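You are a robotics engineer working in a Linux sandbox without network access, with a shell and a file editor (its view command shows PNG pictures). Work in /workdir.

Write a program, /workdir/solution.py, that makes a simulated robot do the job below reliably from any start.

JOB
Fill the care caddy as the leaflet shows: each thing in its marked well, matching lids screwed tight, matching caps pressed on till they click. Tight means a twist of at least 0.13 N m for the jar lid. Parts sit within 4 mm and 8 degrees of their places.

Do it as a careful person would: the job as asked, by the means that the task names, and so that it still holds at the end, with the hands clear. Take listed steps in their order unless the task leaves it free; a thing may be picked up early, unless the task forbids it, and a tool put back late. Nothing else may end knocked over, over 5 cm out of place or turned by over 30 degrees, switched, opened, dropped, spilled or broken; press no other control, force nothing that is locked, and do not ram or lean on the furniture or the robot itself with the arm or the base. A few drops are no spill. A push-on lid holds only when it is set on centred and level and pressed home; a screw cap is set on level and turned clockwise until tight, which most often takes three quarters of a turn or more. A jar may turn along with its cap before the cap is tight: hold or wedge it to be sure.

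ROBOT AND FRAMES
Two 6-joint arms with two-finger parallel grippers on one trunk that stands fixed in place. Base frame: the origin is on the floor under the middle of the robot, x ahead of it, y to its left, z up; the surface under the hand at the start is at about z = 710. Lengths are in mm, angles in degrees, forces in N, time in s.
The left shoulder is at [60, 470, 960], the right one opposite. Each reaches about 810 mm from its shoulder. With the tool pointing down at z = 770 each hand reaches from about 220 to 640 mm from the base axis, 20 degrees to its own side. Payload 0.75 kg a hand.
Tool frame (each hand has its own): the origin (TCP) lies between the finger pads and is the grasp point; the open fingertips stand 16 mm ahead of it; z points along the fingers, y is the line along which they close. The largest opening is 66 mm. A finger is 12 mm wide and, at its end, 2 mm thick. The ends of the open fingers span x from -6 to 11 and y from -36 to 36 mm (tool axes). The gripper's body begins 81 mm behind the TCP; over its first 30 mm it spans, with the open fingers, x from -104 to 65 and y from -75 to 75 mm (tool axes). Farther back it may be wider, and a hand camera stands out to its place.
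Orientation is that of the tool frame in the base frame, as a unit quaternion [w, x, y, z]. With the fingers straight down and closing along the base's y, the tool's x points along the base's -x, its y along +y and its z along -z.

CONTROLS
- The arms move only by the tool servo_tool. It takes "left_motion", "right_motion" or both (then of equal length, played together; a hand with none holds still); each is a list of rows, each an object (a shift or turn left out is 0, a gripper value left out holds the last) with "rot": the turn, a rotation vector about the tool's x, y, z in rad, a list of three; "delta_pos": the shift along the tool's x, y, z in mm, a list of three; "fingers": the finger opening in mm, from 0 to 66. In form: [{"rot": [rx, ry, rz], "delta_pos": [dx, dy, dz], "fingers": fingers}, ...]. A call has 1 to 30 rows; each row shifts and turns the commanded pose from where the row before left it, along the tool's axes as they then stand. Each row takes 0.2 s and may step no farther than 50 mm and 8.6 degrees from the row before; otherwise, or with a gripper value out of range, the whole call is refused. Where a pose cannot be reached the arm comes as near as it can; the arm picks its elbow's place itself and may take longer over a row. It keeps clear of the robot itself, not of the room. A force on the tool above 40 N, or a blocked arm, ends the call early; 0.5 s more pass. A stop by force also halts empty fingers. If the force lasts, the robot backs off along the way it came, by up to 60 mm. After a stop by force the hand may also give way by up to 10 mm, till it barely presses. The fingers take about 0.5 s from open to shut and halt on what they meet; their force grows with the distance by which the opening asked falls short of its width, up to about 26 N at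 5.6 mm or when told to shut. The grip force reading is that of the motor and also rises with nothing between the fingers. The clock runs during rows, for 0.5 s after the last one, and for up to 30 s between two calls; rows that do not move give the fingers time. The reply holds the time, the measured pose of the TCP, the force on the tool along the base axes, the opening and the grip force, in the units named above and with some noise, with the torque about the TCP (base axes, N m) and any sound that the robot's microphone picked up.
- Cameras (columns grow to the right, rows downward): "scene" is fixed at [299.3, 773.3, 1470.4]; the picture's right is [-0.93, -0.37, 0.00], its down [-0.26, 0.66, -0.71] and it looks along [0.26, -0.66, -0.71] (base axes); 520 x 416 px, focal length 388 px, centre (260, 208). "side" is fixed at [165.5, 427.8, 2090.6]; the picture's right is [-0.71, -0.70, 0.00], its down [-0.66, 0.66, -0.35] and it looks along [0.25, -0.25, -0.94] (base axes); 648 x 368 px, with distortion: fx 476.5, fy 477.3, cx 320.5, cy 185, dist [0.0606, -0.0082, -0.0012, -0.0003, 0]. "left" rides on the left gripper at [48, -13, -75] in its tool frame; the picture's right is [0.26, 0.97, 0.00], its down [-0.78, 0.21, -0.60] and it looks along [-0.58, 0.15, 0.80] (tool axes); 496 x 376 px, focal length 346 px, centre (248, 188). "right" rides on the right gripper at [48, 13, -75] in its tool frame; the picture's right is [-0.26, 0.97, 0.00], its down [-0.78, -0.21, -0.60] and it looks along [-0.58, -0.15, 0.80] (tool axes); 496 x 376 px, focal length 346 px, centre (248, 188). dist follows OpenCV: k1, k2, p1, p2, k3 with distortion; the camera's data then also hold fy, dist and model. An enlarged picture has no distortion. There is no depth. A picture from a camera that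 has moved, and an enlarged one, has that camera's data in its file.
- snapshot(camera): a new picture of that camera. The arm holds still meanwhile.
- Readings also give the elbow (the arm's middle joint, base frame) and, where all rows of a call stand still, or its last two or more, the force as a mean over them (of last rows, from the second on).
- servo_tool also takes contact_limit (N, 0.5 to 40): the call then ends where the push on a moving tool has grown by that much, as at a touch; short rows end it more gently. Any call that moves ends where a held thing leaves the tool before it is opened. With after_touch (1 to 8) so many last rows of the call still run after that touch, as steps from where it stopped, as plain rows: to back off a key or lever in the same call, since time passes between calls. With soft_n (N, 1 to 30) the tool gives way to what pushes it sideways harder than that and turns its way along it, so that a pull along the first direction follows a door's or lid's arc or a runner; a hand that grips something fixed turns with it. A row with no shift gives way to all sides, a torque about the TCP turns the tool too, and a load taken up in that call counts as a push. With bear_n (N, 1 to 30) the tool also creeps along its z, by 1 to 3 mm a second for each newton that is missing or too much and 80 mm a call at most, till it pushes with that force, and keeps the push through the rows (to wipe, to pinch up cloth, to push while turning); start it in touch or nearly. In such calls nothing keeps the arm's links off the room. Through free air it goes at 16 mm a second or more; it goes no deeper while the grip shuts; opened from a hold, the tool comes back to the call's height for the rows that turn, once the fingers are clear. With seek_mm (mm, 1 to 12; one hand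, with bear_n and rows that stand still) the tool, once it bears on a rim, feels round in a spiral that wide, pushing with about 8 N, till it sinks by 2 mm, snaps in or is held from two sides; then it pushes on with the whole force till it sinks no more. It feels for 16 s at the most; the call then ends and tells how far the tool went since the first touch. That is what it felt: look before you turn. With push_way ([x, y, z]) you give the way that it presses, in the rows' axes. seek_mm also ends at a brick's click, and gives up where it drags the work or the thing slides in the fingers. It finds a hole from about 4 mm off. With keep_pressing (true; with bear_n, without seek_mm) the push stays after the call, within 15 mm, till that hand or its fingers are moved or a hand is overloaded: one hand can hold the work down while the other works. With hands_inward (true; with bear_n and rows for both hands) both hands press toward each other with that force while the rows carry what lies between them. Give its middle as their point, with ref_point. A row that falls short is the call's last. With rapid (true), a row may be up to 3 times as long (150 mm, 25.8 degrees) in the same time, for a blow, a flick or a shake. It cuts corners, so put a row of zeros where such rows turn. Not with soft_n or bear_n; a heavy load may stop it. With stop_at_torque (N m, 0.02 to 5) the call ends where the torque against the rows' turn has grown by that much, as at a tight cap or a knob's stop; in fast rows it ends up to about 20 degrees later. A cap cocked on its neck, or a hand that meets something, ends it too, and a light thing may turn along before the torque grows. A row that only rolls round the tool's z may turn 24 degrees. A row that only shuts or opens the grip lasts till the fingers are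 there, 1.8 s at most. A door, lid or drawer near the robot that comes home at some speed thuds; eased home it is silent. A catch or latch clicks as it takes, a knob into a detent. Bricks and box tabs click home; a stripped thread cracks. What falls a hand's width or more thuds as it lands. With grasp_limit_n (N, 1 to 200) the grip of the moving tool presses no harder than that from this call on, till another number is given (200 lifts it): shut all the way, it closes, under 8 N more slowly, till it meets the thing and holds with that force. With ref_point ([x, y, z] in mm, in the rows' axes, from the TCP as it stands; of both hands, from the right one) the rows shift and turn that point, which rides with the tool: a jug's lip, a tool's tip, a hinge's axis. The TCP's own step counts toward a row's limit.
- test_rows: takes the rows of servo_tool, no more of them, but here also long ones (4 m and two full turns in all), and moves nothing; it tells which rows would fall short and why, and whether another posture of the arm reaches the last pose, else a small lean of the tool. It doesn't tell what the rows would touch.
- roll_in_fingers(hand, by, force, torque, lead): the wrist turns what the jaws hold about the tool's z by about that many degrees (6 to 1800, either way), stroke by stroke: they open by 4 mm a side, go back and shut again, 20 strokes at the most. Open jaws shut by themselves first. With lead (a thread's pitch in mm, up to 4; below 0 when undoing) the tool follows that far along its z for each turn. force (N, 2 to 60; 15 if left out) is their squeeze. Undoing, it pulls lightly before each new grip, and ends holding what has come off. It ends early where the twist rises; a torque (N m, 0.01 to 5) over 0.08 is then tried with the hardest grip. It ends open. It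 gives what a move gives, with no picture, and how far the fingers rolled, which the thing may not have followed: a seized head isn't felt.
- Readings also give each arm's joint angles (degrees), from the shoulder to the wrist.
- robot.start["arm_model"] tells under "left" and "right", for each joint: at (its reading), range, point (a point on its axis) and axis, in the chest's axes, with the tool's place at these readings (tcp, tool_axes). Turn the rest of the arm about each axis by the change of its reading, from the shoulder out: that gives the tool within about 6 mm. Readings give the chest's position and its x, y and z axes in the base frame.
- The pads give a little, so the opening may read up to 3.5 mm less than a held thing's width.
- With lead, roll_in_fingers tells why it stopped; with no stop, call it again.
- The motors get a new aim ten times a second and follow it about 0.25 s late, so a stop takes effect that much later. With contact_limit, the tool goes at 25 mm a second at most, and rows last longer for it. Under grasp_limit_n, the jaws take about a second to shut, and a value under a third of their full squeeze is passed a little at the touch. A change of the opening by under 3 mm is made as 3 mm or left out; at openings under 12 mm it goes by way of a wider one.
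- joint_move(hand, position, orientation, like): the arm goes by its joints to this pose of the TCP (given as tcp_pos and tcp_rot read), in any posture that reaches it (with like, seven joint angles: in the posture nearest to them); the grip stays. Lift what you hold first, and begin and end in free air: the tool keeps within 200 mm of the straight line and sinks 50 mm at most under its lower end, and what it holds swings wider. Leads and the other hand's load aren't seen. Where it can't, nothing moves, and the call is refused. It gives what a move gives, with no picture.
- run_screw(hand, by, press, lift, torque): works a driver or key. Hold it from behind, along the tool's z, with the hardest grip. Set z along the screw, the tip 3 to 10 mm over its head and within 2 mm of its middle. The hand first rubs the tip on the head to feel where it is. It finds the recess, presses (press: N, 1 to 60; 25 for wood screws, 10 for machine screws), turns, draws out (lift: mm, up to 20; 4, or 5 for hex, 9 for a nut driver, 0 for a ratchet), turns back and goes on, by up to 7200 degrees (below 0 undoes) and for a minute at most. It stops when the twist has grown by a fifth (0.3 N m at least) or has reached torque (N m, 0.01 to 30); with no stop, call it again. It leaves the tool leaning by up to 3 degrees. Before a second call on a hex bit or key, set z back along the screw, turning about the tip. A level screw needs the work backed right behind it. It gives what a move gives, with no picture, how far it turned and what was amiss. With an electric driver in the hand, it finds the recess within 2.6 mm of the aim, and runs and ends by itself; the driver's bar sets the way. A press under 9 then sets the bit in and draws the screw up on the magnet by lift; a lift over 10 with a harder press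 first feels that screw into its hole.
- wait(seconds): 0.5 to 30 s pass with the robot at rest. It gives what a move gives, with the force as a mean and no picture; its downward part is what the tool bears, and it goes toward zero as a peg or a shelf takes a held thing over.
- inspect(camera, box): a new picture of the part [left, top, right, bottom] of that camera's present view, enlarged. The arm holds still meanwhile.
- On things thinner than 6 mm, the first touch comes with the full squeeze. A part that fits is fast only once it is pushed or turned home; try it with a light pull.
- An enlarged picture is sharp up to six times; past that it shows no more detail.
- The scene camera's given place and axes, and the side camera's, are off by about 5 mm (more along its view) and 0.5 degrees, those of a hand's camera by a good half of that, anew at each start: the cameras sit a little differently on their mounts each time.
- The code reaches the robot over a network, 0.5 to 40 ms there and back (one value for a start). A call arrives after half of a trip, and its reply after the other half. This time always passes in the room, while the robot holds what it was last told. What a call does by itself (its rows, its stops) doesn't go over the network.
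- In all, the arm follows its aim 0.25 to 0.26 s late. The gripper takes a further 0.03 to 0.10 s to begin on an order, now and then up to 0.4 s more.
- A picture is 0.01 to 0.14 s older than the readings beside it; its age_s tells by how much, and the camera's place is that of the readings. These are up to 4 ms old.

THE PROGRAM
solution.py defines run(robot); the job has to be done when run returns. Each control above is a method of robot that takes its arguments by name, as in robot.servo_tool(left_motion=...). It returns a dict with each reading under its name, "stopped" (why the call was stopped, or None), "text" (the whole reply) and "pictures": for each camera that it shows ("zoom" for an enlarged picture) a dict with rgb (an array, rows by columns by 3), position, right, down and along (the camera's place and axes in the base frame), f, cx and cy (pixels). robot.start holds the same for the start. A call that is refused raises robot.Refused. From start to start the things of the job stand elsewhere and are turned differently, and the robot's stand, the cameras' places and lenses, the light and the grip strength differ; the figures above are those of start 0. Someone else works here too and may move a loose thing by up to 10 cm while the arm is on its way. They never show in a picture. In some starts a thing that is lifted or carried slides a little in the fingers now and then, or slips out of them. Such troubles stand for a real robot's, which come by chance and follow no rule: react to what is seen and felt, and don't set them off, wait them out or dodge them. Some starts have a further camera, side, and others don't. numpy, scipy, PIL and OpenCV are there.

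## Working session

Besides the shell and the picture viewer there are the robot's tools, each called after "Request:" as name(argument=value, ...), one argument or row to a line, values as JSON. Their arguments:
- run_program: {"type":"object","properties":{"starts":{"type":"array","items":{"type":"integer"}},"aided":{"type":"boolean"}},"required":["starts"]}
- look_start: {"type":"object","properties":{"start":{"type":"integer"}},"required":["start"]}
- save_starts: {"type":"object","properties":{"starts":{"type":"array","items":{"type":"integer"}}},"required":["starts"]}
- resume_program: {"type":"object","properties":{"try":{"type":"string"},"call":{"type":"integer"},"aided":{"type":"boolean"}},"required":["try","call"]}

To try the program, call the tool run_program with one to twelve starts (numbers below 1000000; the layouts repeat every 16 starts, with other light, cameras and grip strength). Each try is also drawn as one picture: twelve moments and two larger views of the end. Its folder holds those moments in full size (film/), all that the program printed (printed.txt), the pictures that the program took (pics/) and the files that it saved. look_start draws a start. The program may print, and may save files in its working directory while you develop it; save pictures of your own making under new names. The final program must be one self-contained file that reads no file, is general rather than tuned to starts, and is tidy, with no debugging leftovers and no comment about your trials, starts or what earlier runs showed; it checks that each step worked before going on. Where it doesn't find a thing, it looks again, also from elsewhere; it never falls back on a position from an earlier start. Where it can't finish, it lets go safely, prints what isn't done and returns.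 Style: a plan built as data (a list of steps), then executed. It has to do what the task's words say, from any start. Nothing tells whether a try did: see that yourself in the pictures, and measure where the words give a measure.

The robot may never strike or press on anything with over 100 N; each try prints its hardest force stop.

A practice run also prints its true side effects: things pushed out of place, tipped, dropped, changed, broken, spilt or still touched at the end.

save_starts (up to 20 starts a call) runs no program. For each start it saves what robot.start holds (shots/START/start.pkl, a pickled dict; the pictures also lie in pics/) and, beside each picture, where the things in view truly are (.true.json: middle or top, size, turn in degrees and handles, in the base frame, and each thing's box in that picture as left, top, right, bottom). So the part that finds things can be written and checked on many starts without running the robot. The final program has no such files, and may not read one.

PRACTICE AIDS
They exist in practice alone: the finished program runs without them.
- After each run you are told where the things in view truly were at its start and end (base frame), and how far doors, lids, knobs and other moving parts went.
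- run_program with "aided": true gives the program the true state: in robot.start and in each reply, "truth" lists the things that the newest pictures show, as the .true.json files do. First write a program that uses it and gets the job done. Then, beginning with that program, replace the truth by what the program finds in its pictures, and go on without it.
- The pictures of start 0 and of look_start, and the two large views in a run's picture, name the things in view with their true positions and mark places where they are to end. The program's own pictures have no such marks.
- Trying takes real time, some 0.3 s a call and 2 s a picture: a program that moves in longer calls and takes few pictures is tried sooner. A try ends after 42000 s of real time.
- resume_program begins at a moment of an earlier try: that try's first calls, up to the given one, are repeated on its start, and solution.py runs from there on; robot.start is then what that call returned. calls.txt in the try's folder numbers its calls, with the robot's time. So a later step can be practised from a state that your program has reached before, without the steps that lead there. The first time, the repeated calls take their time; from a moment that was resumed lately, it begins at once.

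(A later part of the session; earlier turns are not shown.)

```bash
cd /workdir && cat src/4_views.py
```

```text
# ---------------------------------------------------------------- pictures

def log_colour(rgb):
    """Red against green, blue against green, and brightness; exposure shifts only the last."""
    L = np.log(np.asarray(rgb, np.float32) + 10)
    return np.stack([L[..., 0] - L[..., 1], L[..., 2] - L[..., 1], L.mean(-1)], -1)


def sample(image, pixels, nearest=False):
    """Values of an image at an array of pixels; zero outside it."""
    flat = np.asarray(pixels, np.float32).reshape(-1, 2)
    rows = -(-len(flat) // 1024)
    grid = np.resize(flat, (max(rows, 1), 1024, 2)) if len(flat) > 1024 else flat[None]
    if not len(flat):
        return np.zeros(pixels.shape[:-1] + image.shape[2:], image.dtype)
    values = cv2.remap(image, grid, None, cv2.INTER_NEAREST if nearest else cv2.INTER_LINEAR)
    return values.reshape(-1, *image.shape[2:])[:len(flat)].reshape(pixels.shape[:-1] + image.shape[2:])


class View:
    """A picture from a hand's camera, which stands where the arm's calibration puts it."""

    def __init__(self, picture, arm):
        self.rgb, self.f = picture["rgb"], picture["f"]
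        self.centre = np.array([picture["cx"], picture["cy"]]) - 0.5
        self.arm, self.q, self.width = arm, arm.q, arm.width
        self.paints = {}
        self.place()

    def place(self):
        self.tool = self.arm.tool_at(self.q)
        self.T = self.tool @ self.arm.mount
        self.eye = self.T[:3, 3]
        self.clear = np.ones(self.rgb.shape[:2], np.uint8)
        for side in (-1, 1):
            corners = finger_corners(self.width, side, 1.5).reshape(-1, 4, 3)
            for pair in zip(corners, corners[1:]):
                self.blot(self.clear, apply(self.tool, np.concatenate(pair)))

    def blot(self, mask, points, value=0):
        """Paint the convex hull of the points into a mask."""
        P = apply(inverse(self.T), points)
        if (P[:, 2] > 2).any():
            pixels = P[:, :2] / np.maximum(P[:, 2:], 2) * self.f + self.centre
            cv2.fillConvexPoly(mask, cv2.convexHull(np.int32(np.round(np.clip(pixels, -2e4, 2e4)))), value)

    def project(self, points):
        P = apply(inverse(self.T), points)
        return np.where(P[..., 2:] > 5, P[..., :2] / np.maximum(P[..., 2:], 5) * self.f + self.centre, -1e4)

    def sees(self, points):
        return sample(self.clear, self.project(points), True) > 0

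    def across(self, points, ways):
        """Pixels of points on edges that run along ways, and the edges' normals in the picture."""
        pixels = self.project(points)
        along = unit(self.project(points + 0.1 * ways) - pixels)
        return pixels, along[..., ::-1] * [1, -1]

    def slopes(self, T, points, normals):
        """How the points of a body move along their normals in the picture as T is nudged."""
        M = inverse(self.T) @ T
        P = apply(M, points)
        pull = np.c_[normals, -np.sum(normals * P[:, :2], 1) / P[:, 2]] * self.f / P[:, 2:] @ M[:3, :3]
        return np.c_[pull, np.cross(points, pull)]

    def from_above(self, image, T, scale, half):
        """The plane z = 0 of frame T drawn flat, x to the right and y upward, scale pixels to the mm."""
        K = np.array([[self.f, 0, self.centre[0]], [0, self.f, self.centre[1]], [0, 0, 1]])
        plane = (inverse(self.T) @ T)[:3][:, [0, 1, 3]] @ [[1 / scale, 0, -half[0]], [0, -1 / scale, half[1]], [0, 0, 1]]
        size = int(2 * half[0] * scale), int(2 * half[1] * scale)
        flat = cv2.warpPerspective(image, K @ plane, size, flags=cv2.INTER_LINEAR | cv2.WARP_INVERSE_MAP)
        flat[plane[2, 0] * np.arange(size[0]) + plane[2, 1] * np.arange(size[1])[:, None] + plane[2, 2] < 5] = 0
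        return flat

    @cached_property
    def colour(self):
        return self.rgb.astype(np.float32)

    @cached_property
    def grain(self):
        """The direction of edges, as the cosine and sine of twice their normal's angle, and their strength."""
        L = cv2.GaussianBlur(np.log(self.colour + 20), (0, 0), 0.8)
        gx, gy = cv2.Sobel(L, cv2.CV_32F, 1, 0, scale=1 / 8), cv2.Sobel(L, cv2.CV_32F, 0, 1, scale=1 / 8)
        xx, xy, yy = (gx * gx).mean(2), (gx * gy).mean(2), (gy * gy).mean(2)
        G = np.stack([xx - yy, 2 * xy, xx + yy], -1) / (xx + yy + 0.025 ** 2)[..., None]
        return cv2.GaussianBlur(G, (0, 0), 1.0)

    @cached_property
    def standout(self):
        """How much each pixel differs from its wider surroundings, from 0 to 1."""
        around = cv2.resize(cv2.medianBlur(cv2.pyrDown(self.rgb), 55), self.rgb.shape[1::-1])
        difference = (log_colour(cv2.blur(self.rgb, (3, 3))) - log_colour(around)) * np.float32([2, 2, 1])
        return np.clip(norm(difference) / 0.25 - 0.3, 0, 1)

    def likeness(self, paint):
        """How much each pixel looks like the paint, from 0 to 255; a shine may bleach it."""
        if paint not in self.paints:
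            L = log_colour(cv2.blur(self.rgb, (3, 3)))
            *chroma, brightness, spread = PAINTS[paint]
            tint, seen = np.float32(chroma) - NEUTRAL, L[..., :2] - NEUTRAL - self.arm.cast
            share = np.clip(seen @ tint / (tint @ tint + 1e-3), 0.65, 1.25)
            off = norm(seen - share[..., None] * tint) / (0.07 + 0.08 * norm(tint))
            dim = np.maximum(np.abs(L[..., 2] - brightness) - spread, 0) / 0.15
            likeness = np.uint8(255 * np.exp(-0.5 * (off ** 2 + dim ** 2)))
            self.paints[paint] = cv2.morphologyEx(likeness, cv2.MORPH_CLOSE, np.ones((7, 7)))   # fills lettering
        return self.paints[paint]


def edge_offsets(view, pixels, normals, reach, contrast=None):
    """Along each normal, the offset to the best edge within reach, and that edge's strength.

    With contrast, an edge counts only as far as the colour changes that way across it.
    """
    s = np.arange(-reach - 2, reach + 2.1, 0.5)
    lines = pixels[:, None] + s[:, None] * normals[:, None]
    side = normals[:, None, ::-1] * [1, -1]
    profile = sum(sample(view.colour, lines + k * side) for k in (-1, 0, 1)) / 3
    slope = gaussian_filter1d(profile, 1.5, 1, order=1)
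    strength = norm(slope) if contrast is None else np.sum(slope * contrast[:, None], 2)
    peak = np.zeros(strength.shape, bool)
    peak[:, 3:-3] = (strength[:, 3:-3] >= strength[:, 2:-4]) & (strength[:, 3:-3] > strength[:, 4:-2])
    k = np.clip(np.argmax(peak * np.sqrt(np.maximum(strength, 0)) * np.exp(-0.5 * (s / reach) ** 2), 1), 1, len(s) - 2)
    i = np.arange(len(k))
    a, b, c = strength[i, k - 1], strength[i, k], strength[i, k + 1]
    offsets = s[k] + 0.25 * np.clip((a - c) / np.minimum(a - 2 * b + c, -1e-6), -1, 1)
    level = profile[i, k].mean(1) + 25
    return offsets, np.where(peak[i, k], b / level, 0)


# ---------------------------------------------------------------- the caddy as a landmark

def loop_points(u, v, a, b, round_off, step=3.0):
    """Points and outward normals along a rectangle (less its corners), or a circle if round_off is None."""
    if round_off is None:
        angles = np.arange(0, 2 * np.pi, step / a)
        N = np.c_[np.cos(angles), np.sin(angles), 0 * angles]
        return N * a + [u, v, 0], N
    P, N = [], []
    for sign in (-1, 1):
        for x in np.linspace(round_off - a, a - round_off, 1 + int(2 * a / step)):
            P.append((u + x, v + sign * b, 0))
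            N.append((0, sign, 0))
        for y in np.linspace(round_off - b, b - round_off, 1 + int(2 * b / step)):
            P.append((u + sign * a, v + y, 0))
            N.append((sign, 0, 0))
    return np.array(P, float), np.array(N, float)


class CaddyTop:
    """The wells, labels and border on the caddy's top, as edges to track and as a picture to search for."""

    HALF = np.array([178, 108])

    def __init__(self):
        drawing = np.full((8 * self.HALF[1], 8 * self.HALF[0], 3), (65, 70, 75), np.uint8)
        loops = []

        def add(kind, u, v, a, b, round_off, inside, outside=WOOD):
            P, N = loop_points(u, v, a, b, round_off)
            loops.append((P, N, np.tile(unit(np.subtract(outside, inside)), (len(P), 1)), np.full(len(P), kind)))
            middle, half = 4 * (self.HALF + [u, -v]), 4 * np.array([a, b])
            if round_off is None:
                cv2.circle(drawing, np.int32(middle), int(half[0]), inside, -1)
            else:
                cv2.rectangle(drawing, np.int32(middle - half), np.int32(middle + half), inside, -1)

        add("border", 0, 0, 168, 98, 14, WOOD, (70, 70, 70))
        for part in PARTS.values():
            if part.well:
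                (u, v), (a, b) = part.well, part.shape.half[:2] + WELL_PLAY
                add("well", u, v, a, b, None if part.shape.round else 3, (90, 60, 28))
                add("label", u, v - b - 7.2, {BOTTLE: 22, DAUBER: 16}.get(part.shape, 23), 4.5, 1.5,
                    LABEL_PAINT[part.colour])
        self.points, self.normals, self.contrast, self.kind = (np.concatenate(x) for x in zip(*loops))
        small = cv2.resize(drawing, None, fx=0.125, fy=0.125, interpolation=cv2.INTER_AREA)
        self.pattern = self.details(small, np.ones(small.shape[:2], np.float32))

    @staticmethod
    def details(rgb, valid):
        F, valid = log_colour(rgb) * np.float32([1, 1, 0.7]), valid.astype(np.float32)
        around = cv2.GaussianBlur(F * valid[..., None], (0, 0), 5) / (cv2.GaussianBlur(valid, (0, 0), 5)[..., None] + 1e-3)
        return np.clip(F - around, -0.4, 0.4) * valid[..., None]

    def search(self, view, T, reach, turns):
        """The pose of the top, within reach of T and turned by one of turns, that best fits the picture."""
        best = (-np.inf, T)
        for turn in turns:
            C = T @ pose(R=rot_z(turn))
            half = self.HALF + reach
            flat = view.from_above(view.rgb, C, 0.5, half)
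            valid = view.from_above(view.clear * 255, C, 0.5, half) > 250
            _, score, _, at = cv2.minMaxLoc(cv2.matchTemplate(self.details(flat, valid), self.pattern, cv2.TM_CCORR))
            if score > best[0]:
                best = (score, C @ pose([2 * at[0] - reach, reach - 2 * at[1], 0]))
        return best

    def edges(self, view, T):
        """The edge points as the eye sees them, and how far each can be trusted."""
        eye = apply(inverse(T), view.eye)
        toward = np.sum((eye - self.points) * self.normals, 1)
        well, P = self.kind == "well", self.points.copy()
        P[well] += np.where(toward[well, None] > eye[2], WELL_BEVEL * self.normals[well], -WELL_BEVEL * UP)
        return P, np.where(well, 0.3, 1.0) * ((self.kind != "border") | (toward < 0))

    def fit(self, view, T, reaches, prior, hidden):
        """Refine the pose of the top; returns it, what the picture tells of it, and how many edges showed and were met."""
        start, zoom = T, view.f / 346
        points, trust = self.edges(view, T)
        use = (trust > 0) & view.sees(apply(T, points))
        use[use] = ~hidden(apply(T, points[use]))
        if use.sum() < 25:
            return T, np.zeros((6, 6)), 0, 0
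        points, trust, out, contrast = points[use], trust[use], self.normals[use], self.contrast[use]
        for reach in reaches:
            pixels, normals = view.across(apply(T, points), np.cross(out, UP) @ T[:3, :3].T)
            normals *= np.sign(np.sum((view.project(apply(T, points + 0.1 * out)) - pixels) * normals, 1))[:, None]
            offsets, strength = edge_offsets(view, pixels, normals, reach * zoom, contrast)
            found = pixels + offsets[:, None] * normals
            for _ in range(3):
                miss = np.sum((found - view.project(apply(T, points))) * normals, 1) / zoom
                weight = trust * (strength > 0.012) / (1 + (5 * miss / reach) ** 2) * 0.5
                J = view.slopes(T, points, normals) / zoom
                H = J.T @ (J * weight[:, None])
                T = nudged(T, np.linalg.solve(H + prior, J.T @ (weight * miss) - prior @ step_between(start, T)))
        met = (np.abs(miss) < 0.8) & (strength > 0.012)
        return T, H, len(met), met.sum()


class Calibration:
    """A Kalman filter over both arms' errors and the caddy's place, fed with views of the caddy."""

    ARM_DOUBT = np.r_[4, 4, 2, 1, 0.6, 0.6, 3, 2, 4, 2.5, 2.5, 2.5, np.radians([0.3] * 3)]
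    MODEL_DOUBT = np.r_[0.3, 0.3, 0.4, np.radians([0.07] * 3)]

    def __init__(self, arms):
        self.arms, self.top = arms, CaddyTop()
        self.place = None   # x, y and yaw of the caddy
        self.P = np.diag(np.r_[self.ARM_DOUBT, self.ARM_DOUBT, 0, 0, 0] ** 2)

    @property
    def caddy(self):
        return pose([*self.place[:2], CADDY_TOP], rot_z(self.place[2]))

    def restart(self, T):
        self.place = np.array([T[0, 3], T[1, 3], heading(T[:3, 0])])
        self.P[30:], self.P[:, 30:] = 0, 0
        self.loosen(25, 6)

    def loosen(self, shift, turn):
        self.P[30:, 30:] += np.diag(np.square([shift, shift, turn]))

    def slopes(self, arm, q):
        """How the caddy's pose as the arm's camera sees it changes with the filter's state, and its own scatter."""
        C, camera = self.caddy, arm.tool_at(q) @ arm.mount
        _, points, axes = arm.chain(q + arm.errors[3:9])
        here, R, degree = C[:3, 3], camera[:3, :3], math.radians(1)
        shift = np.r_[np.eye(3), np.zeros((3, 3))]
        joints = np.r_[np.cross(axes, here - points - arm.errors[:3]).T, axes.T] * degree
        mount = np.c_[shift @ R, np.r_[np.cross(R.T, here - camera[:3, 3]).T, R]]
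        J, first = np.zeros((6, 33)), 15 * self.arms.index(arm)
        J[:, first:first + 15] = -np.c_[shift, joints, mount]
        J[0, 30], J[1, 31], J[5, 32] = 1, 1, degree
        own = np.kron(np.eye(2), C[:3, :3].T)
        scatter = own @ mount * self.MODEL_DOUBT
        return own @ J, scatter @ scatter.T

    def worth(self, arm, q):
        """How much a view of the caddy from there would tell; nothing if it is too slanted."""
        if unit((arm.tool_at(q) @ arm.mount - self.caddy)[:3, 3])[2] < 0.55:
            return 0.0
        J, scatter = self.slopes(arm, q)
        return np.linalg.slogdet(J @ self.P @ J.T + scatter)[1] - np.linalg.slogdet(scatter)[1]

    def update(self, view, hidden):
        """Use a view of the caddy; returns whether it is where it was thought to be, or None if too little shows."""
        J, scatter = self.slopes(view.arm, view.q)
        doubt = J @ self.P @ J.T + scatter
        T, spread = self.caddy, math.sqrt(np.trace(doubt[:2, :2]) + 120 ** 2 * doubt[5, 5])
        if spread > 8:
            T = self.top.search(view, T, 60, range(-12, 13, 2))[1]
        if spread > 3:
            prior, reaches, least = np.linalg.inv(9 * doubt), (14, 10, 8, 6, 4, 3, 2, 2), 150 if spread > 8 else 70
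        else:
            prior, reaches, least = np.linalg.inv(4 * doubt), (6, 4, 3, 2, 2), 30
        T, H, shown, met = self.top.fit(view, T, reaches, prior, hidden)
        self.last = (shown, met)  #dbg
        if met < max(0.6 * shown, least):
            return None if 0.6 * shown < least else False
        noise = np.linalg.inv(H + 1e-3 * prior) + scatter
        start = self.state
        seen = inverse(view.T) @ T
        for _ in range(3):
            J = self.slopes(view.arm, view.q)[0]
            miss = step_between(self.caddy, view.T @ seen) + J @ (self.state - start)
            S = J @ self.P @ J.T + noise
            gain = self.P @ J.T @ np.linalg.inv(S)
            self.state = start + gain @ miss
            view.place()
        surprise = miss @ np.linalg.solve(S, miss)
        self.last = (shown, met, surprise)  #dbg
        if surprise > 40:
            self.state = start
            view.place()
            return False
        self.P = self.P - gain @ S @ gain.T
        return True

    def balance(self, view):
        """Take the camera's colour cast from the wood of the caddy."""
        points = apply(self.caddy, [(u, v, 0) for u in range(-160, 161, 4) for v in (-90, -22, 32, 94)])
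        wood = log_colour(sample(view.rgb, view.project(points[view.sees(points)])))
        view.arm.cast = np.median(wood, 0)[:2] - np.float32(PAINTS["wood"][:2])

    @property
    def state(self):
        return np.r_[self.arms[0].errors, self.arms[1].errors, self.place]

    @state.setter
    def state(self, x):
        self.arms[0].errors, self.arms[1].errors, self.place = x[:15], x[15:30], x[30:]
```

```bash
cd /workdir && cat src/5_world.py src/6_plan.py
```

```text
# ---------------------------------------------------------------- what stands where

COMPASS = np.array([rot_z(45 * k)[:2, 0] for k in range(8)]).T


class Thing:
    """A part of the kit; T is its pose, or None while that is not known."""

    def __init__(self, name, part):
        self.name = name
        self.shape, self.colour, self.well, self.host = part
        self.T = None
        self.near = np.array([450, 70, MAT])   # where to look first when it is lost
        self.set_on = self.done = False

    @property
    def middle(self):
        return apply(self.T, self.shape.middle)

    def lose(self):
        self.near = self.near if self.T is None else self.middle
        self.T, self.set_on, self.done = None, False, False

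    def paint(self, name):
        return self.colour if name == "own" else name


class World:
    """The mat, the caddy and the parts, and how they are found in pictures."""

    def __init__(self, calibration):
        self.calibration = calibration
        self.things = {name: Thing(name, part) for name, part in PARTS.items()}
        self.mat = None

    @property
    def caddy(self):
        return shifted(self.calibration.caddy, (MAT - CADDY_TOP) * UP)

    def solids(self, but=()):
        """Shape and pose of the caddy and of each part whose place is known."""
        known = [(t.shape, t.T) for t in self.things.values() if t.T is not None and t not in but]
        return known if CADDY in but else known + [(CADDY, self.caddy)]

    def furniture(self):
        return [(shape, self.mat @ T) for shape, T in FURNITURE] + [PLATFORM]

    def goal(self, thing):
        if thing.host:
            return self.goal(self.things[thing.host]) @ pose(SEAT[thing.shape] * UP)
        return self.calibration.caddy @ pose([*thing.well, -WELL_DEPTH])

    def track_caddy(self, view):
        """Update the caddy's place from a view, allowing that it was nudged; what is in it moves along."""
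        calibration, doubt = self.calibration, self.calibration.P.copy()
        for shift, turn in ((0, 0), (3, 0.8), (25, 6)):
            calibration.loosen(shift, turn)
            seen = calibration.update(view, lambda points: self.hidden(view, points, [CADDY]))
            if seen is not False:
                break
        if not seen:
            calibration.P = doubt
        log('   caddy', seen, shift, calibration.last, calibration.place)  #dbg
        for thing in self.things.values():
            if thing.done:
                thing.T = self.goal(thing)
        return seen

    def level(self, points):
        """The height of the top that lies under each point."""
        on_mat = (np.abs(apply(inverse(self.mat), points)[..., :2]) < MAT_HALF).all(-1)
        on_caddy = (np.abs(apply(inverse(self.caddy), points)[..., :2]) < CADDY.half[:2]).all(-1)
        return np.where(on_caddy, CADDY_TOP, np.where(on_mat, MAT, TABLE))

    def hidden(self, view, points, but=(), margin=1.0):
        """Which points the eye cannot see for other things."""
        covered = np.zeros(len(points), bool)
        way = unit(view.eye - points)
        for shape, T in self.solids(but):
            to = apply(T, shape.middle) - points
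            along = np.maximum(np.sum(to * way, 1), 0)
            near = ~covered & (norm(to - along[:, None] * way) < norm(shape.half))
            if near.any():
                back = inverse(T)
                covered[near] = shape.hides(apply(back, points[near]), apply(back, view.eye),
                                            -0.3 if shape is CADDY else margin)
        return covered

    def find_mat(self, views):
        best = (-np.inf, None)
        for turn in np.arange(-2, 2.1, 0.5):
            T, half = pose([500, 50, MAT], rot_z(turn)), np.array([300, 640])
            seen = [view.from_above(view.clear * 255, T, 0.5, half) > 250 for view in views]
            blue = sum(s * (view.from_above(view.likeness("mat"), T, 0.5, half) - 110.0) for view, s in zip(views, seen))
            votes = np.float32(blue / np.maximum(sum(seen), 1))
            sums = cv2.boxFilter(votes, -1, np.int32(MAT_HALF), anchor=(0, 0), borderType=cv2.BORDER_CONSTANT)
            _, score, _, at = cv2.minMaxLoc(sums)
            if score > best[0]:
                corner = np.array([2 * at[0] - 1 - half[0], half[1] - 2 * at[1] + 1])
                best = (score, T @ pose([*corner + MAT_HALF * [1, -1], 0]))
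        self.mat = best[1]

    # Fitting a part's shape to pictures

    def outline(self, thing, T, view):
        """The points of the part's outline that this view shows, with their pixels and normals there."""
        shape = thing.shape
        seen = shape.outline(apply(inverse(T), view.eye))
        points = apply(T, shape.edge_points[seen])
        shown = view.sees(points)
        shown[shown] = ~self.hidden(view, points[shown], [thing])
        seen = seen[shown]
        return (shape.edge_points[seen], shape.edge_lengths[seen],
                *view.across(points[shown], shape.edge_ways[seen] @ T[:3, :3].T))

    def scores(self, thing, T, views, shifts=np.zeros((1, 3))):
        """How well edges and colours bear out the part at pose T, for each shift of it, and how much was seen."""
        shape, middle = thing.shape, apply(T, thing.shape.middle)
        edge, colour, length, area = np.zeros(len(shifts)), np.zeros(len(shifts)), 0.0, 0.0
        for view in views:
            moves = (view.project(middle + shifts) - view.project(middle))[:, None]
            _, lengths, pixels, normals = self.outline(thing, T, view)
            doubled = np.c_[normals[:, 0] ** 2 - normals[:, 1] ** 2, 2 * normals[:, 0] * normals[:, 1]]
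            outward = normals * np.sign(np.sum((pixels - view.project(middle)) * normals, 1))[:, None]
            sides = lengths[:, None] * np.maximum(outward @ COMPASS, 0) ** 4
            along = np.sum(sample(view.grain, pixels + moves)[..., :2] * doubled, 2) @ sides / (sides.sum(0) + 0.1)
            worth = np.minimum(sides.sum(0), 10)
            edge += np.sqrt(np.maximum(along, 0)) @ worth
            length += worth.sum()
            eye = apply(inverse(T), view.eye)
            weight = np.sum(unit(eye - shape.skin) * shape.normals[shape.skin_faces], 1)
            skin = apply(T, shape.skin)
            shown = (weight > 0.2) & (shape.skin_paints != "any") & view.sees(skin)
            shown[shown] = ~shape.hides(shape.skin[shown], eye) & ~self.hidden(view, skin[shown], [thing])
            weight *= np.where(shape.skin_paints == "own", 1, 0.4)
            for paint in set(shape.skin_paints[shown]):
                these = shown & (shape.skin_paints == paint)
                likeness = view.likeness(thing.paint(paint))
                colour += sample(likeness, view.project(skin[these]) + moves) @ weight[these] / 255
            area += weight[shown].sum()
        return (edge / (length + 3)) ** 2, colour / (area + 5), length / 80

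    def fit(self, thing, T, views, prior, reaches=(4, 2.5, 1.5)):
        """Pull the part's outline onto the edges in the views; prior tells how firmly T holds."""
        start = T
        for reach in reaches:
            marks = []
            for view in views:
                points, lengths, pixels, normals = self.outline(thing, T, view)
                if len(points) > 3:
                    scale = view.f / norm(apply(T, thing.shape.middle) - view.eye)
                    offsets, strength = edge_offsets(view, pixels, normals, max(reach * scale, 2))
                    trust = lengths / 12 * strength / (strength + 0.02) / (0.1 + (0.6 / scale) ** 2)
                    marks.append((view, points, normals, pixels + offsets[:, None] * normals, scale, trust))
            for _ in range(3):
                H, pull = prior.copy(), -prior @ step_between(start, T)
                for view, points, normals, found, scale, trust in marks:
                    miss = np.sum((found - view.project(apply(T, points))) * normals, 1) / scale
                    weight = trust / (1 + (2.5 * miss / reach) ** 2) ** 2
                    J = view.slopes(T, points, normals) / scale
                    H += J.T @ (J * weight[:, None])
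                    pull += J.T @ (weight * miss)
                T = nudged(T, np.linalg.solve(H, pull))
        return T

    def resting(self, shape, R, place):
        """The poses in which a part may rest with its middle over the place: flat, or tipped over the mat's edge."""
        place = np.r_[place[:2], MAT]
        flat, here = shape.lying(R, place, max(self.level(place), MAT)), apply(inverse(self.mat), place)
        beyond = np.abs(here[:2]) - MAT_HALF
        k = np.argmax(beyond)
        if beyond[k] < -4 or self.level(place) == CADDY_TOP:
            return [flat]
        out, corners = self.mat[:3, k] * np.sign(here[k]), apply(flat, shape.corners)
        foot = (corners[corners[:, 2] < MAT + 2] - place) @ out + beyond[k]
        poses = [flat] if beyond[k] < 4 else []
        if foot.min() < 3 and foot.max() > 10:
            tip, rise = 0.0, apply(flat, shape.middle)[2] - MAT
            for _ in range(4):
                tip = math.atan2(MAT - TABLE, max(foot.max() * math.cos(tip) - rise * math.sin(tip), 0.8 * np.ptp(foot) / 2))
            poses.append(shape.lying(rot(np.cross(UP, out) * tip) @ R, place, TABLE))
        if foot.min() > -3 or not poses:
            poses.append(shape.lying(R, place, TABLE))
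        return poses

    def settle(self, thing, R, place, views):
        """The best score and pose of a part that rests near the place with about these axes."""
        best = (0.0, None)
        for T in self.resting(thing.shape, R, place):
            tipped = angle_between(T[2, :3], R[2]) > 1
            T = self.fit(thing, T, views, firmness(T, [8, 8, 0.7], [2 if tipped else 0.2] * 2 + [12]))
            score = self.score(thing, T, views)
            if score > best[0]:
                best = (score, T)
        return best

    def seeds(self, thing, paint, views, height, around, radius, on_caddy):
        """Free places over which the paint stands out at that height in most views."""
        T, half = pose([*around[:2], height]), np.broadcast_to(radius, 2)
        rows, columns = np.indices(half[::-1])
        places = apply(T, np.stack([2 * columns - half[0], half[1] - 2 * rows, 0 * rows], -1))
        votes, voters = 0.0, 0.2
        for view in views:
            steep = 1 / (1 + ((places[0, :, 0] - view.eye[0]) ** 2 + (places[:, :1, 1] - view.eye[1]) ** 2)
                         / (view.eye[2] - height) ** 2) ** 2
            weight = np.float32(steep) * (view.from_above(view.clear * 255, T, 0.5, half) > 250)
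            votes = votes + weight * view.from_above(view.likeness(paint) * view.standout, T, 0.5, half)
            voters = voters + weight
        free = self.in_reach(places) & ((self.level(places) == CADDY_TOP) == on_caddy)
        for shape, S in self.solids([thing, CADDY]) + self.furniture()[1:]:
            middle = apply(S, shape.middle)
            near = norm((places - middle)[..., :2]) < norm(shape.half)
            free[near] &= shape.distance(apply(inverse(S), places[near] + UP * (middle[2] - height))) > 2
        votes = cv2.GaussianBlur(np.float32(votes / voters * free), (0, 0), 0.3 * thing.shape.half[:2].mean())
        peaks = free & (votes == cv2.dilate(votes, np.ones((13, 13)))) & (votes > max(10, 0.3 * votes.max()))
        return places[peaks][np.argsort(-votes[peaks])][:12 if paint in ("black", "dull") else 4]

    def in_reach(self, places):
        x, y, _ = np.moveaxis(apply(inverse(self.mat), places), -1, 0)
        return (x < MAT_HALF[0] + 45) & (np.abs(y) < MAT_HALF[1] + 150) & (places[..., 0] > 180)

    def search(self, thing, views, around, radius, way, on_caddy=False):
        """The best score and pose of the part within the radius, lying in this way."""
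        shape, (rest, period), guesses = thing.shape, way, []
        steps = np.linspace(-1, 1, 19) * max(12, 0.55 * shape.half[0])
        grid = np.array([(x, y, 0) for x in steps for y in steps])
        for paint, patch in shape.patches.items():
            height = apply(shape.lying(rest, (0, 0), CADDY_TOP if on_caddy else MAT - 2), patch)[2]
            for seed in self.seeds(thing, thing.paint(paint), views, height, around, radius, on_caddy):
                near = self.best_views(views, seed, 3)
                for yaw in range(0, max(period, 1), 15):
                    R = rot_z(yaw) @ rest
                    T = shape.lying(R, seed + R @ (shape.middle - patch), self.level(seed))
                    edge, colour, _ = self.scores(thing, T, near, grid)
                    score = (edge + 0.05) * colour
                    guesses.append((score.max(), R, apply(T, shape.middle) + grid[score.argmax()]))
        guesses.sort(key=lambda guess: -guess[0])
        fits = [self.settle(thing, R, middle, self.best_views(views, middle, 6)) for _, R, middle in guesses[:4]]
        return max([(0.0, None), *fits], key=lambda fit: fit[0])

    def refit(self, thing, view):
        """The score and pose of a resting part in a close view, which may show it some way off."""
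        T, shape = thing.T, thing.shape
        T = self.fit(thing, T, [view], firmness(T, [4, 4, 1], [1.5, 1.5, 5], pivot=shape.middle))
        score = self.score(thing, T, [view])
        way = max(shape.rests(), key=lambda way: way[0][2] @ T[2, :3] if not shape.round else -abs(way[0][2, 2] - T[2, 2]))
        other = self.search(thing, [view], thing.middle, 50, way, self.level(thing.middle) == CADDY_TOP)
        return other if other[0] > 1.15 * score else (score, T)

    def fit_held(self, thing, grip, view):
        """The score and pose in the tool frame of a held part, which may have slid or swung between the pads."""
        axes, pad = view.tool[:3, :3], apply(view.tool, PAD)

        def fitted(T, shift, turn):
            prior = firmness(T, [shift, 1, shift], [1.5, turn, 1.5], axes, apply(inverse(T), pad))
            T = self.fit(thing, T, [view], prior, (3, 2, 1.2, 0.8))
            return self.score(thing, T, [view]), inverse(view.tool) @ T

        grid = np.array([(x, 0, z) for x in np.arange(-6, 6.1, 1.5) for z in (-1.5, 0, 1.5)]) @ axes.T
        down, guesses = -(UP - axes[2, 1] * axes[:, 1]), []
        for swing, slid in product(range(-36, 37, 6), (-4, 0, 4, 8, 13, 18)):
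            T = shifted(pose(pad, rot(axes[:, 1] * math.radians(swing))) @ pose(-pad) @ view.tool @ grip, slid * down)
            edge, colour, _ = self.scores(thing, T, [view], grid)
            guesses.append(((edge * colour).max(), shifted(T, grid[np.argmax(edge * colour)])))
        guesses.sort(key=lambda guess: -guess[0])
        kept = fitted(view.tool @ grip, 2, 2)
        other = max((fitted(T, 3, 4) for _, T in guesses[:3]), key=lambda fit: fit[0])
        log('   held', kept[0], other[0], step_between(kept[1], other[1]) * [1, 1, 1, 57, 57, 57])  #dbg
        return other if other[0] > 1.2 * kept[0] else kept

    def score(self, thing, T, views):
        edge, colour, _ = self.scores(thing, T, views)
        self.last = (edge[0], colour[0])  #dbg
        return max(edge[0], 0) * colour[0]

    @staticmethod
    def best_views(views, point, count):
        """The views that show most of the space around the point, the nearer the better."""
        cloud = point + 20 * np.r_[np.eye(3), -np.eye(3)]
        worth = [view.sees(cloud).mean() ** 3 * unit(view.eye - point)[2] / norm(view.eye - point) for view in views]
        return [views[k] for k in np.argsort(worth)[::-1][:count] if worth[k] > 0.25 * max(worth)]


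def firmness(T, shift, turn, axes=np.eye(3), pivot=np.zeros(3)):
    """Weights that hold pose T within these shifts (mm) of its pivot and turns (degrees) about the axes."""
    own = np.kron(np.eye(2), axes.T @ T[:3, :3])
    own[:3, 3:] = own[:3, :3] @ np.cross(np.eye(3), pivot).T
    return own.T @ np.diag(1 / np.r_[shift, np.radians(turn)] ** 2) @ own
# ---------------------------------------------------------------- choosing grasps

class Relief:
    """The height of everything on the table, as maps in which things are widened by several margins."""

    MARGINS = (1, 2, 4, 7, 11)
    CORNER, SIZE, FLOOR = np.array([0, -800]), np.array([950, 1750]), 700

    def __init__(self, world, but=()):
        bands = []
        for shape, T in world.furniture() + world.solids(but):
            rings = apply(T, shape.corners).reshape(len(shape.rings), -1, 3)
            for band in np.concatenate([rings[:-1], rings[1:]], 1):
                hull = cv2.convexHull(np.int32(np.round(band[:, :2] - self.CORNER)))
                bands.append((round(band[:, 2].max() - self.FLOOR), hull))
        self.maps = np.full((len(self.MARGINS), *self.SIZE[::-1]), TABLE - self.FLOOR, np.uint16)
        for height, hull in sorted(bands, key=lambda band: band[0]):
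            for heights, margin in zip(self.maps, self.MARGINS):
                cv2.fillConvexPoly(heights, hull, height)
                cv2.polylines(heights, [hull], True, height, 2 * margin)

    def clearance(self, poses, points, above=2.0):
        """For each pose, the widest margin that its points keep sideways from all they are not above."""
        P = points @ np.swapaxes(poses[..., :3, :3], -1, -2) + poses[..., None, :3, 3]
        x, y = np.moveaxis(np.clip(np.int32(P[..., :2] - self.CORNER + 0.5), 0, self.SIZE - 1), -1, 0)
        clear = (self.maps[:, y, x] + (self.FLOOR + above) < P[..., 2]).all(-1)
        return np.r_[0, self.MARGINS][clear.sum(0)]

    def free_spots(self, radius):
        """Flat free places for setting a part down, spread over the space that both hands reach."""
        heights = self.maps[0, ::4, ::4] + self.FLOOR
        room = sum(4 * cv2.distanceTransform(np.uint8(heights == level), cv2.DIST_L2, 5) for level in (TABLE, MAT))
        y, x = 4 * np.indices(heights.shape) + self.CORNER[::-1, None, None]
        spots = set()
        for anchor in [(280, 0), (330, 0), (380, 0), *product((280, 330), (-70, 70)), *product((330,), (-170, 170, -300, 300))]:
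            worth = np.minimum(room, radius + 45) - 0.5 * np.hypot(x - anchor[0], y - anchor[1])
            k = np.argmax(np.where((room > radius + 8) & (x > 255) & (x < 520), worth, -np.inf))
            spots.add((x.flat[k], y.flat[k], heights.flat[k]))
        return sorted(spots)


PAD = np.array([3.3, 0.0, 8.0])   # the middle of the pads, in the tool frame
BACK, LOOK = pose([0, 0, -60]), pose([18, 0, -60])   # from a grasp: clear of the part, and with the part in full view
CLOSING = {"x": rot_z(90), "y": np.eye(3), "z": rot_x(90), "Z": rot_x(-90)}
Grasp = namedtuple("Grasp", "tool width cost")   # the tool's pose in the part's frame, and the part's width there
Hop = namedtuple("Hop", "arm grasp spin opening stop")   # stop: where the part is set down, or None for its goal


def grasps_of(shape):
    pad = PAD * [shape is not LID, 1, 1]   # a lid is turned about the wrist's own axis
    return [Grasp(pose(point, CLOSING[axis] @ rot_y(angle)) @ pose(-pad), width, 0.15 * rank)
            for rank, (axis, point, width) in enumerate(shape.grips) for angle in range(0, 360, 5)]


def lean_of(tool):
    return np.degrees(np.arctan2(-tool[..., 2, 0], -tool[..., 2, 2]))


class Planner:
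    """Finds the next hop that takes a part toward a target: straight there, or by way of a free spot."""

    HOP_COST = 4.0

    def __init__(self, world, arms, thing):
        self.world, self.arms, self.thing, self.shape = world, arms, thing, thing.shape
        self.relief = Relief(world, [thing])
        self.grasps = grasps_of(self.shape)

    def costs(self, arm, T, grasps, gaps):
        """For each grasp of the part at pose T: its least cost, and the part's spin and the opening for it."""
        tools = T @ self.shape.spins[:, None] @ np.array([grasp.tool for grasp in grasps])
        lean, slant = lean_of(tools), np.abs(tools[..., 2, 1])
        cost, opening = np.full(lean.shape, np.inf), np.zeros(lean.shape)
        spin, which = np.nonzero((lean > -47) & (lean < 63) & (slant < 0.45))
        tools = tools[spin, which]
        back = tools[:, None] @ np.array([*(blend(np.eye(4), BACK, share) for share in (0, 0.3, 0.6, 1)), LOOK])
        raised = tools + (pose(45 * UP) - np.eye(4))
        q, room = arm.joints_for(np.stack([tools, back[:, -2], back[:, -1], raised], 1))
        smooth = np.ptp(q, axis=1).max(1) < 45
        base = (np.array([grasp.cost for grasp in grasps])[which] + 3 * slant[spin, which]
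                + (lean[spin, which] / (25 if self.shape is LID else 45)) ** 2
                + 6 / np.maximum(room.min(1), 0.1) + (q[:, 0, 3] / 70) ** 2 + (q[:, 0, 5] / 170) ** 2)
        widths = np.array([grasp.width for grasp in grasps])[which]
        usable = smooth & (room.min(1) > 2)
        for width, gap in product(set(widths[usable]), gaps):
            these = usable & (widths == width)
            wide = min(width + 2 * gap, OPEN)
            margin = np.minimum(self.relief.clearance(back[these], hand_points(wide)).min(1), (wide - width) / 2)
            total = np.where(margin > 0, base[these] + 6 / np.maximum(margin, 1) ** 1.3, np.inf)
            at = spin[these], which[these]
            opening[at] = np.where(total < cost[at], wide, opening[at])
            cost[at] = np.minimum(cost[at], total)
        best, every = cost.argmin(0), np.arange(len(grasps))
        return cost[best, every], best, opening[best, every]

    def table(self, T, gaps):
        """The costs of all grasps, for one arm after the other."""
        return [np.concatenate(x) for x in zip(*(self.costs(arm, T, self.grasps, gaps) for arm in self.arms))]

    def stops(self, ways):
        """Poses in which the part may be set down on its way, with what each costs."""
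        spots = self.relief.free_spots(norm(self.shape.half[:2]) if len(ways) == 1 else norm(self.shape.half))
        return [(self.shape.lying(rot_z(yaw) @ rest, spot, spot[2]), 0.0 if rest[2, 2] > 0.9 else 1.0)
                for spot in spots for rest, period in ways for yaw in range(0, max(period, 1), 30)]

    @cached_property
    def placing(self):
        return self.table(self.world.goal(self.thing), (3.5,))[0]

    @cached_property
    def detours(self):
        """The stops, what it costs to set the part down at each with each grasp, and to go on from each."""
        ways = self.shape.rests()
        stops = self.stops(ways[:1] if self.thing.T[2, 2] > 0.7 else ways[:2 if len(ways) == 3 else 3])
        there = np.array([self.table(S, (7,))[0] + extra for S, extra in stops])
        onward = self.placing
        for _ in range(3):
            remaining = self.HOP_COST + (there + onward).min(1)
            onward = np.minimum(self.placing, (there + remaining[:, None]).min(0))
        return [S for S, _ in stops], there, remaining

    def next_hop(self):
        """The first hop of the cheapest way from where the part is to its goal, or None."""
        picking, spins, openings = self.table(self.thing.T, (10, 6, 3.5))
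        targets, total = [None], (picking + self.placing)[None]
        if total.min() > 2 * self.HOP_COST:
            stops, there, remaining = self.detours
            targets, total = targets + stops, np.r_[total, picking + there + remaining[:, None]]
        if np.isinf(total.min()):
            return None
        target, k = np.unravel_index(total.argmin(), total.shape)
        arm, grasp = self.arms[k // len(self.grasps)], self.grasps[k % len(self.grasps)]
        self.total = total.min()  #dbg
        return Hop(arm, grasp, self.shape.spins[spins[k]], openings[k], targets[target])

    def aimed(self, arm, grasp, stop):
        """The cost of setting the part down at the stop or its goal with this grasp, and the best spin for that."""
        cost, spin, _ = self.costs(arm, self.world.goal(self.thing) if stop is None else stop, [grasp], (3.5,))
        return cost[0], self.shape.spins[spin[0]]

    def best_stop(self, arm, grasp):
        """The best place for setting the part down with a grasp that was not planned."""
        stops, _, remaining = self.detours
        costs = [self.aimed(arm, grasp, stop)[0] + min(rest, 99) for stop, rest in zip(stops, remaining)]
        if np.isinf(min(costs)):
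            raise Trouble("there is no place to set it down")
        return stops[np.argmin(costs)]

    def stroke(self, arm, grasp):
        """The angles of the longest clockwise stroke through which this grasp can turn a lid on its jar."""
        angles, T = np.arange(0, 720, 5), shifted(self.world.goal(self.thing), 2 * UP)
        tools = np.array([T @ pose(R=rot_z(-angle)) @ grasp.tool for angle in angles])
        q, room = arm.joints_for(tools)
        above = arm.joints_for(tools @ LOOK)
        good = (room > 6) & (above[1] > 2) & (np.abs(above[0] - q).max(1) < 45) & (np.abs(q[:, 3]) < 75)
        good &= self.relief.clearance(tools, hand_points(grasp.width + 10)) >= 4
        good[1:] &= np.abs(np.diff(q, axis=0)).max(1) < 15
        run = max(np.split(angles, np.flatnonzero(~good)), key=len)[1:]
        spare = max(len(run) - 49, 0) // 2
        return run[spare:len(run) - spare]

    def best_stroke(self):
        """The arm, grasp and angles with which a lid is best turned further."""
        def worth(arm, grasp, angles):
            return min(len(angles), 30) - 0.4 * abs(lean_of(grasp.tool)) - 10 * grasp.cost

        grasps = [grasp for grasp in self.grasps if -15 < lean_of(grasp.tool) < 55 and grasp.tool[2, 1] == 0]
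        options = [(arm, grasp, self.stroke(arm, grasp)) for arm in self.arms for grasp in grasps]
        options = [option for option in options if len(option[2]) > 6]
        if not options:
            raise Trouble("no hand can turn it")
        return max(options, key=lambda option: worth(*option))
```

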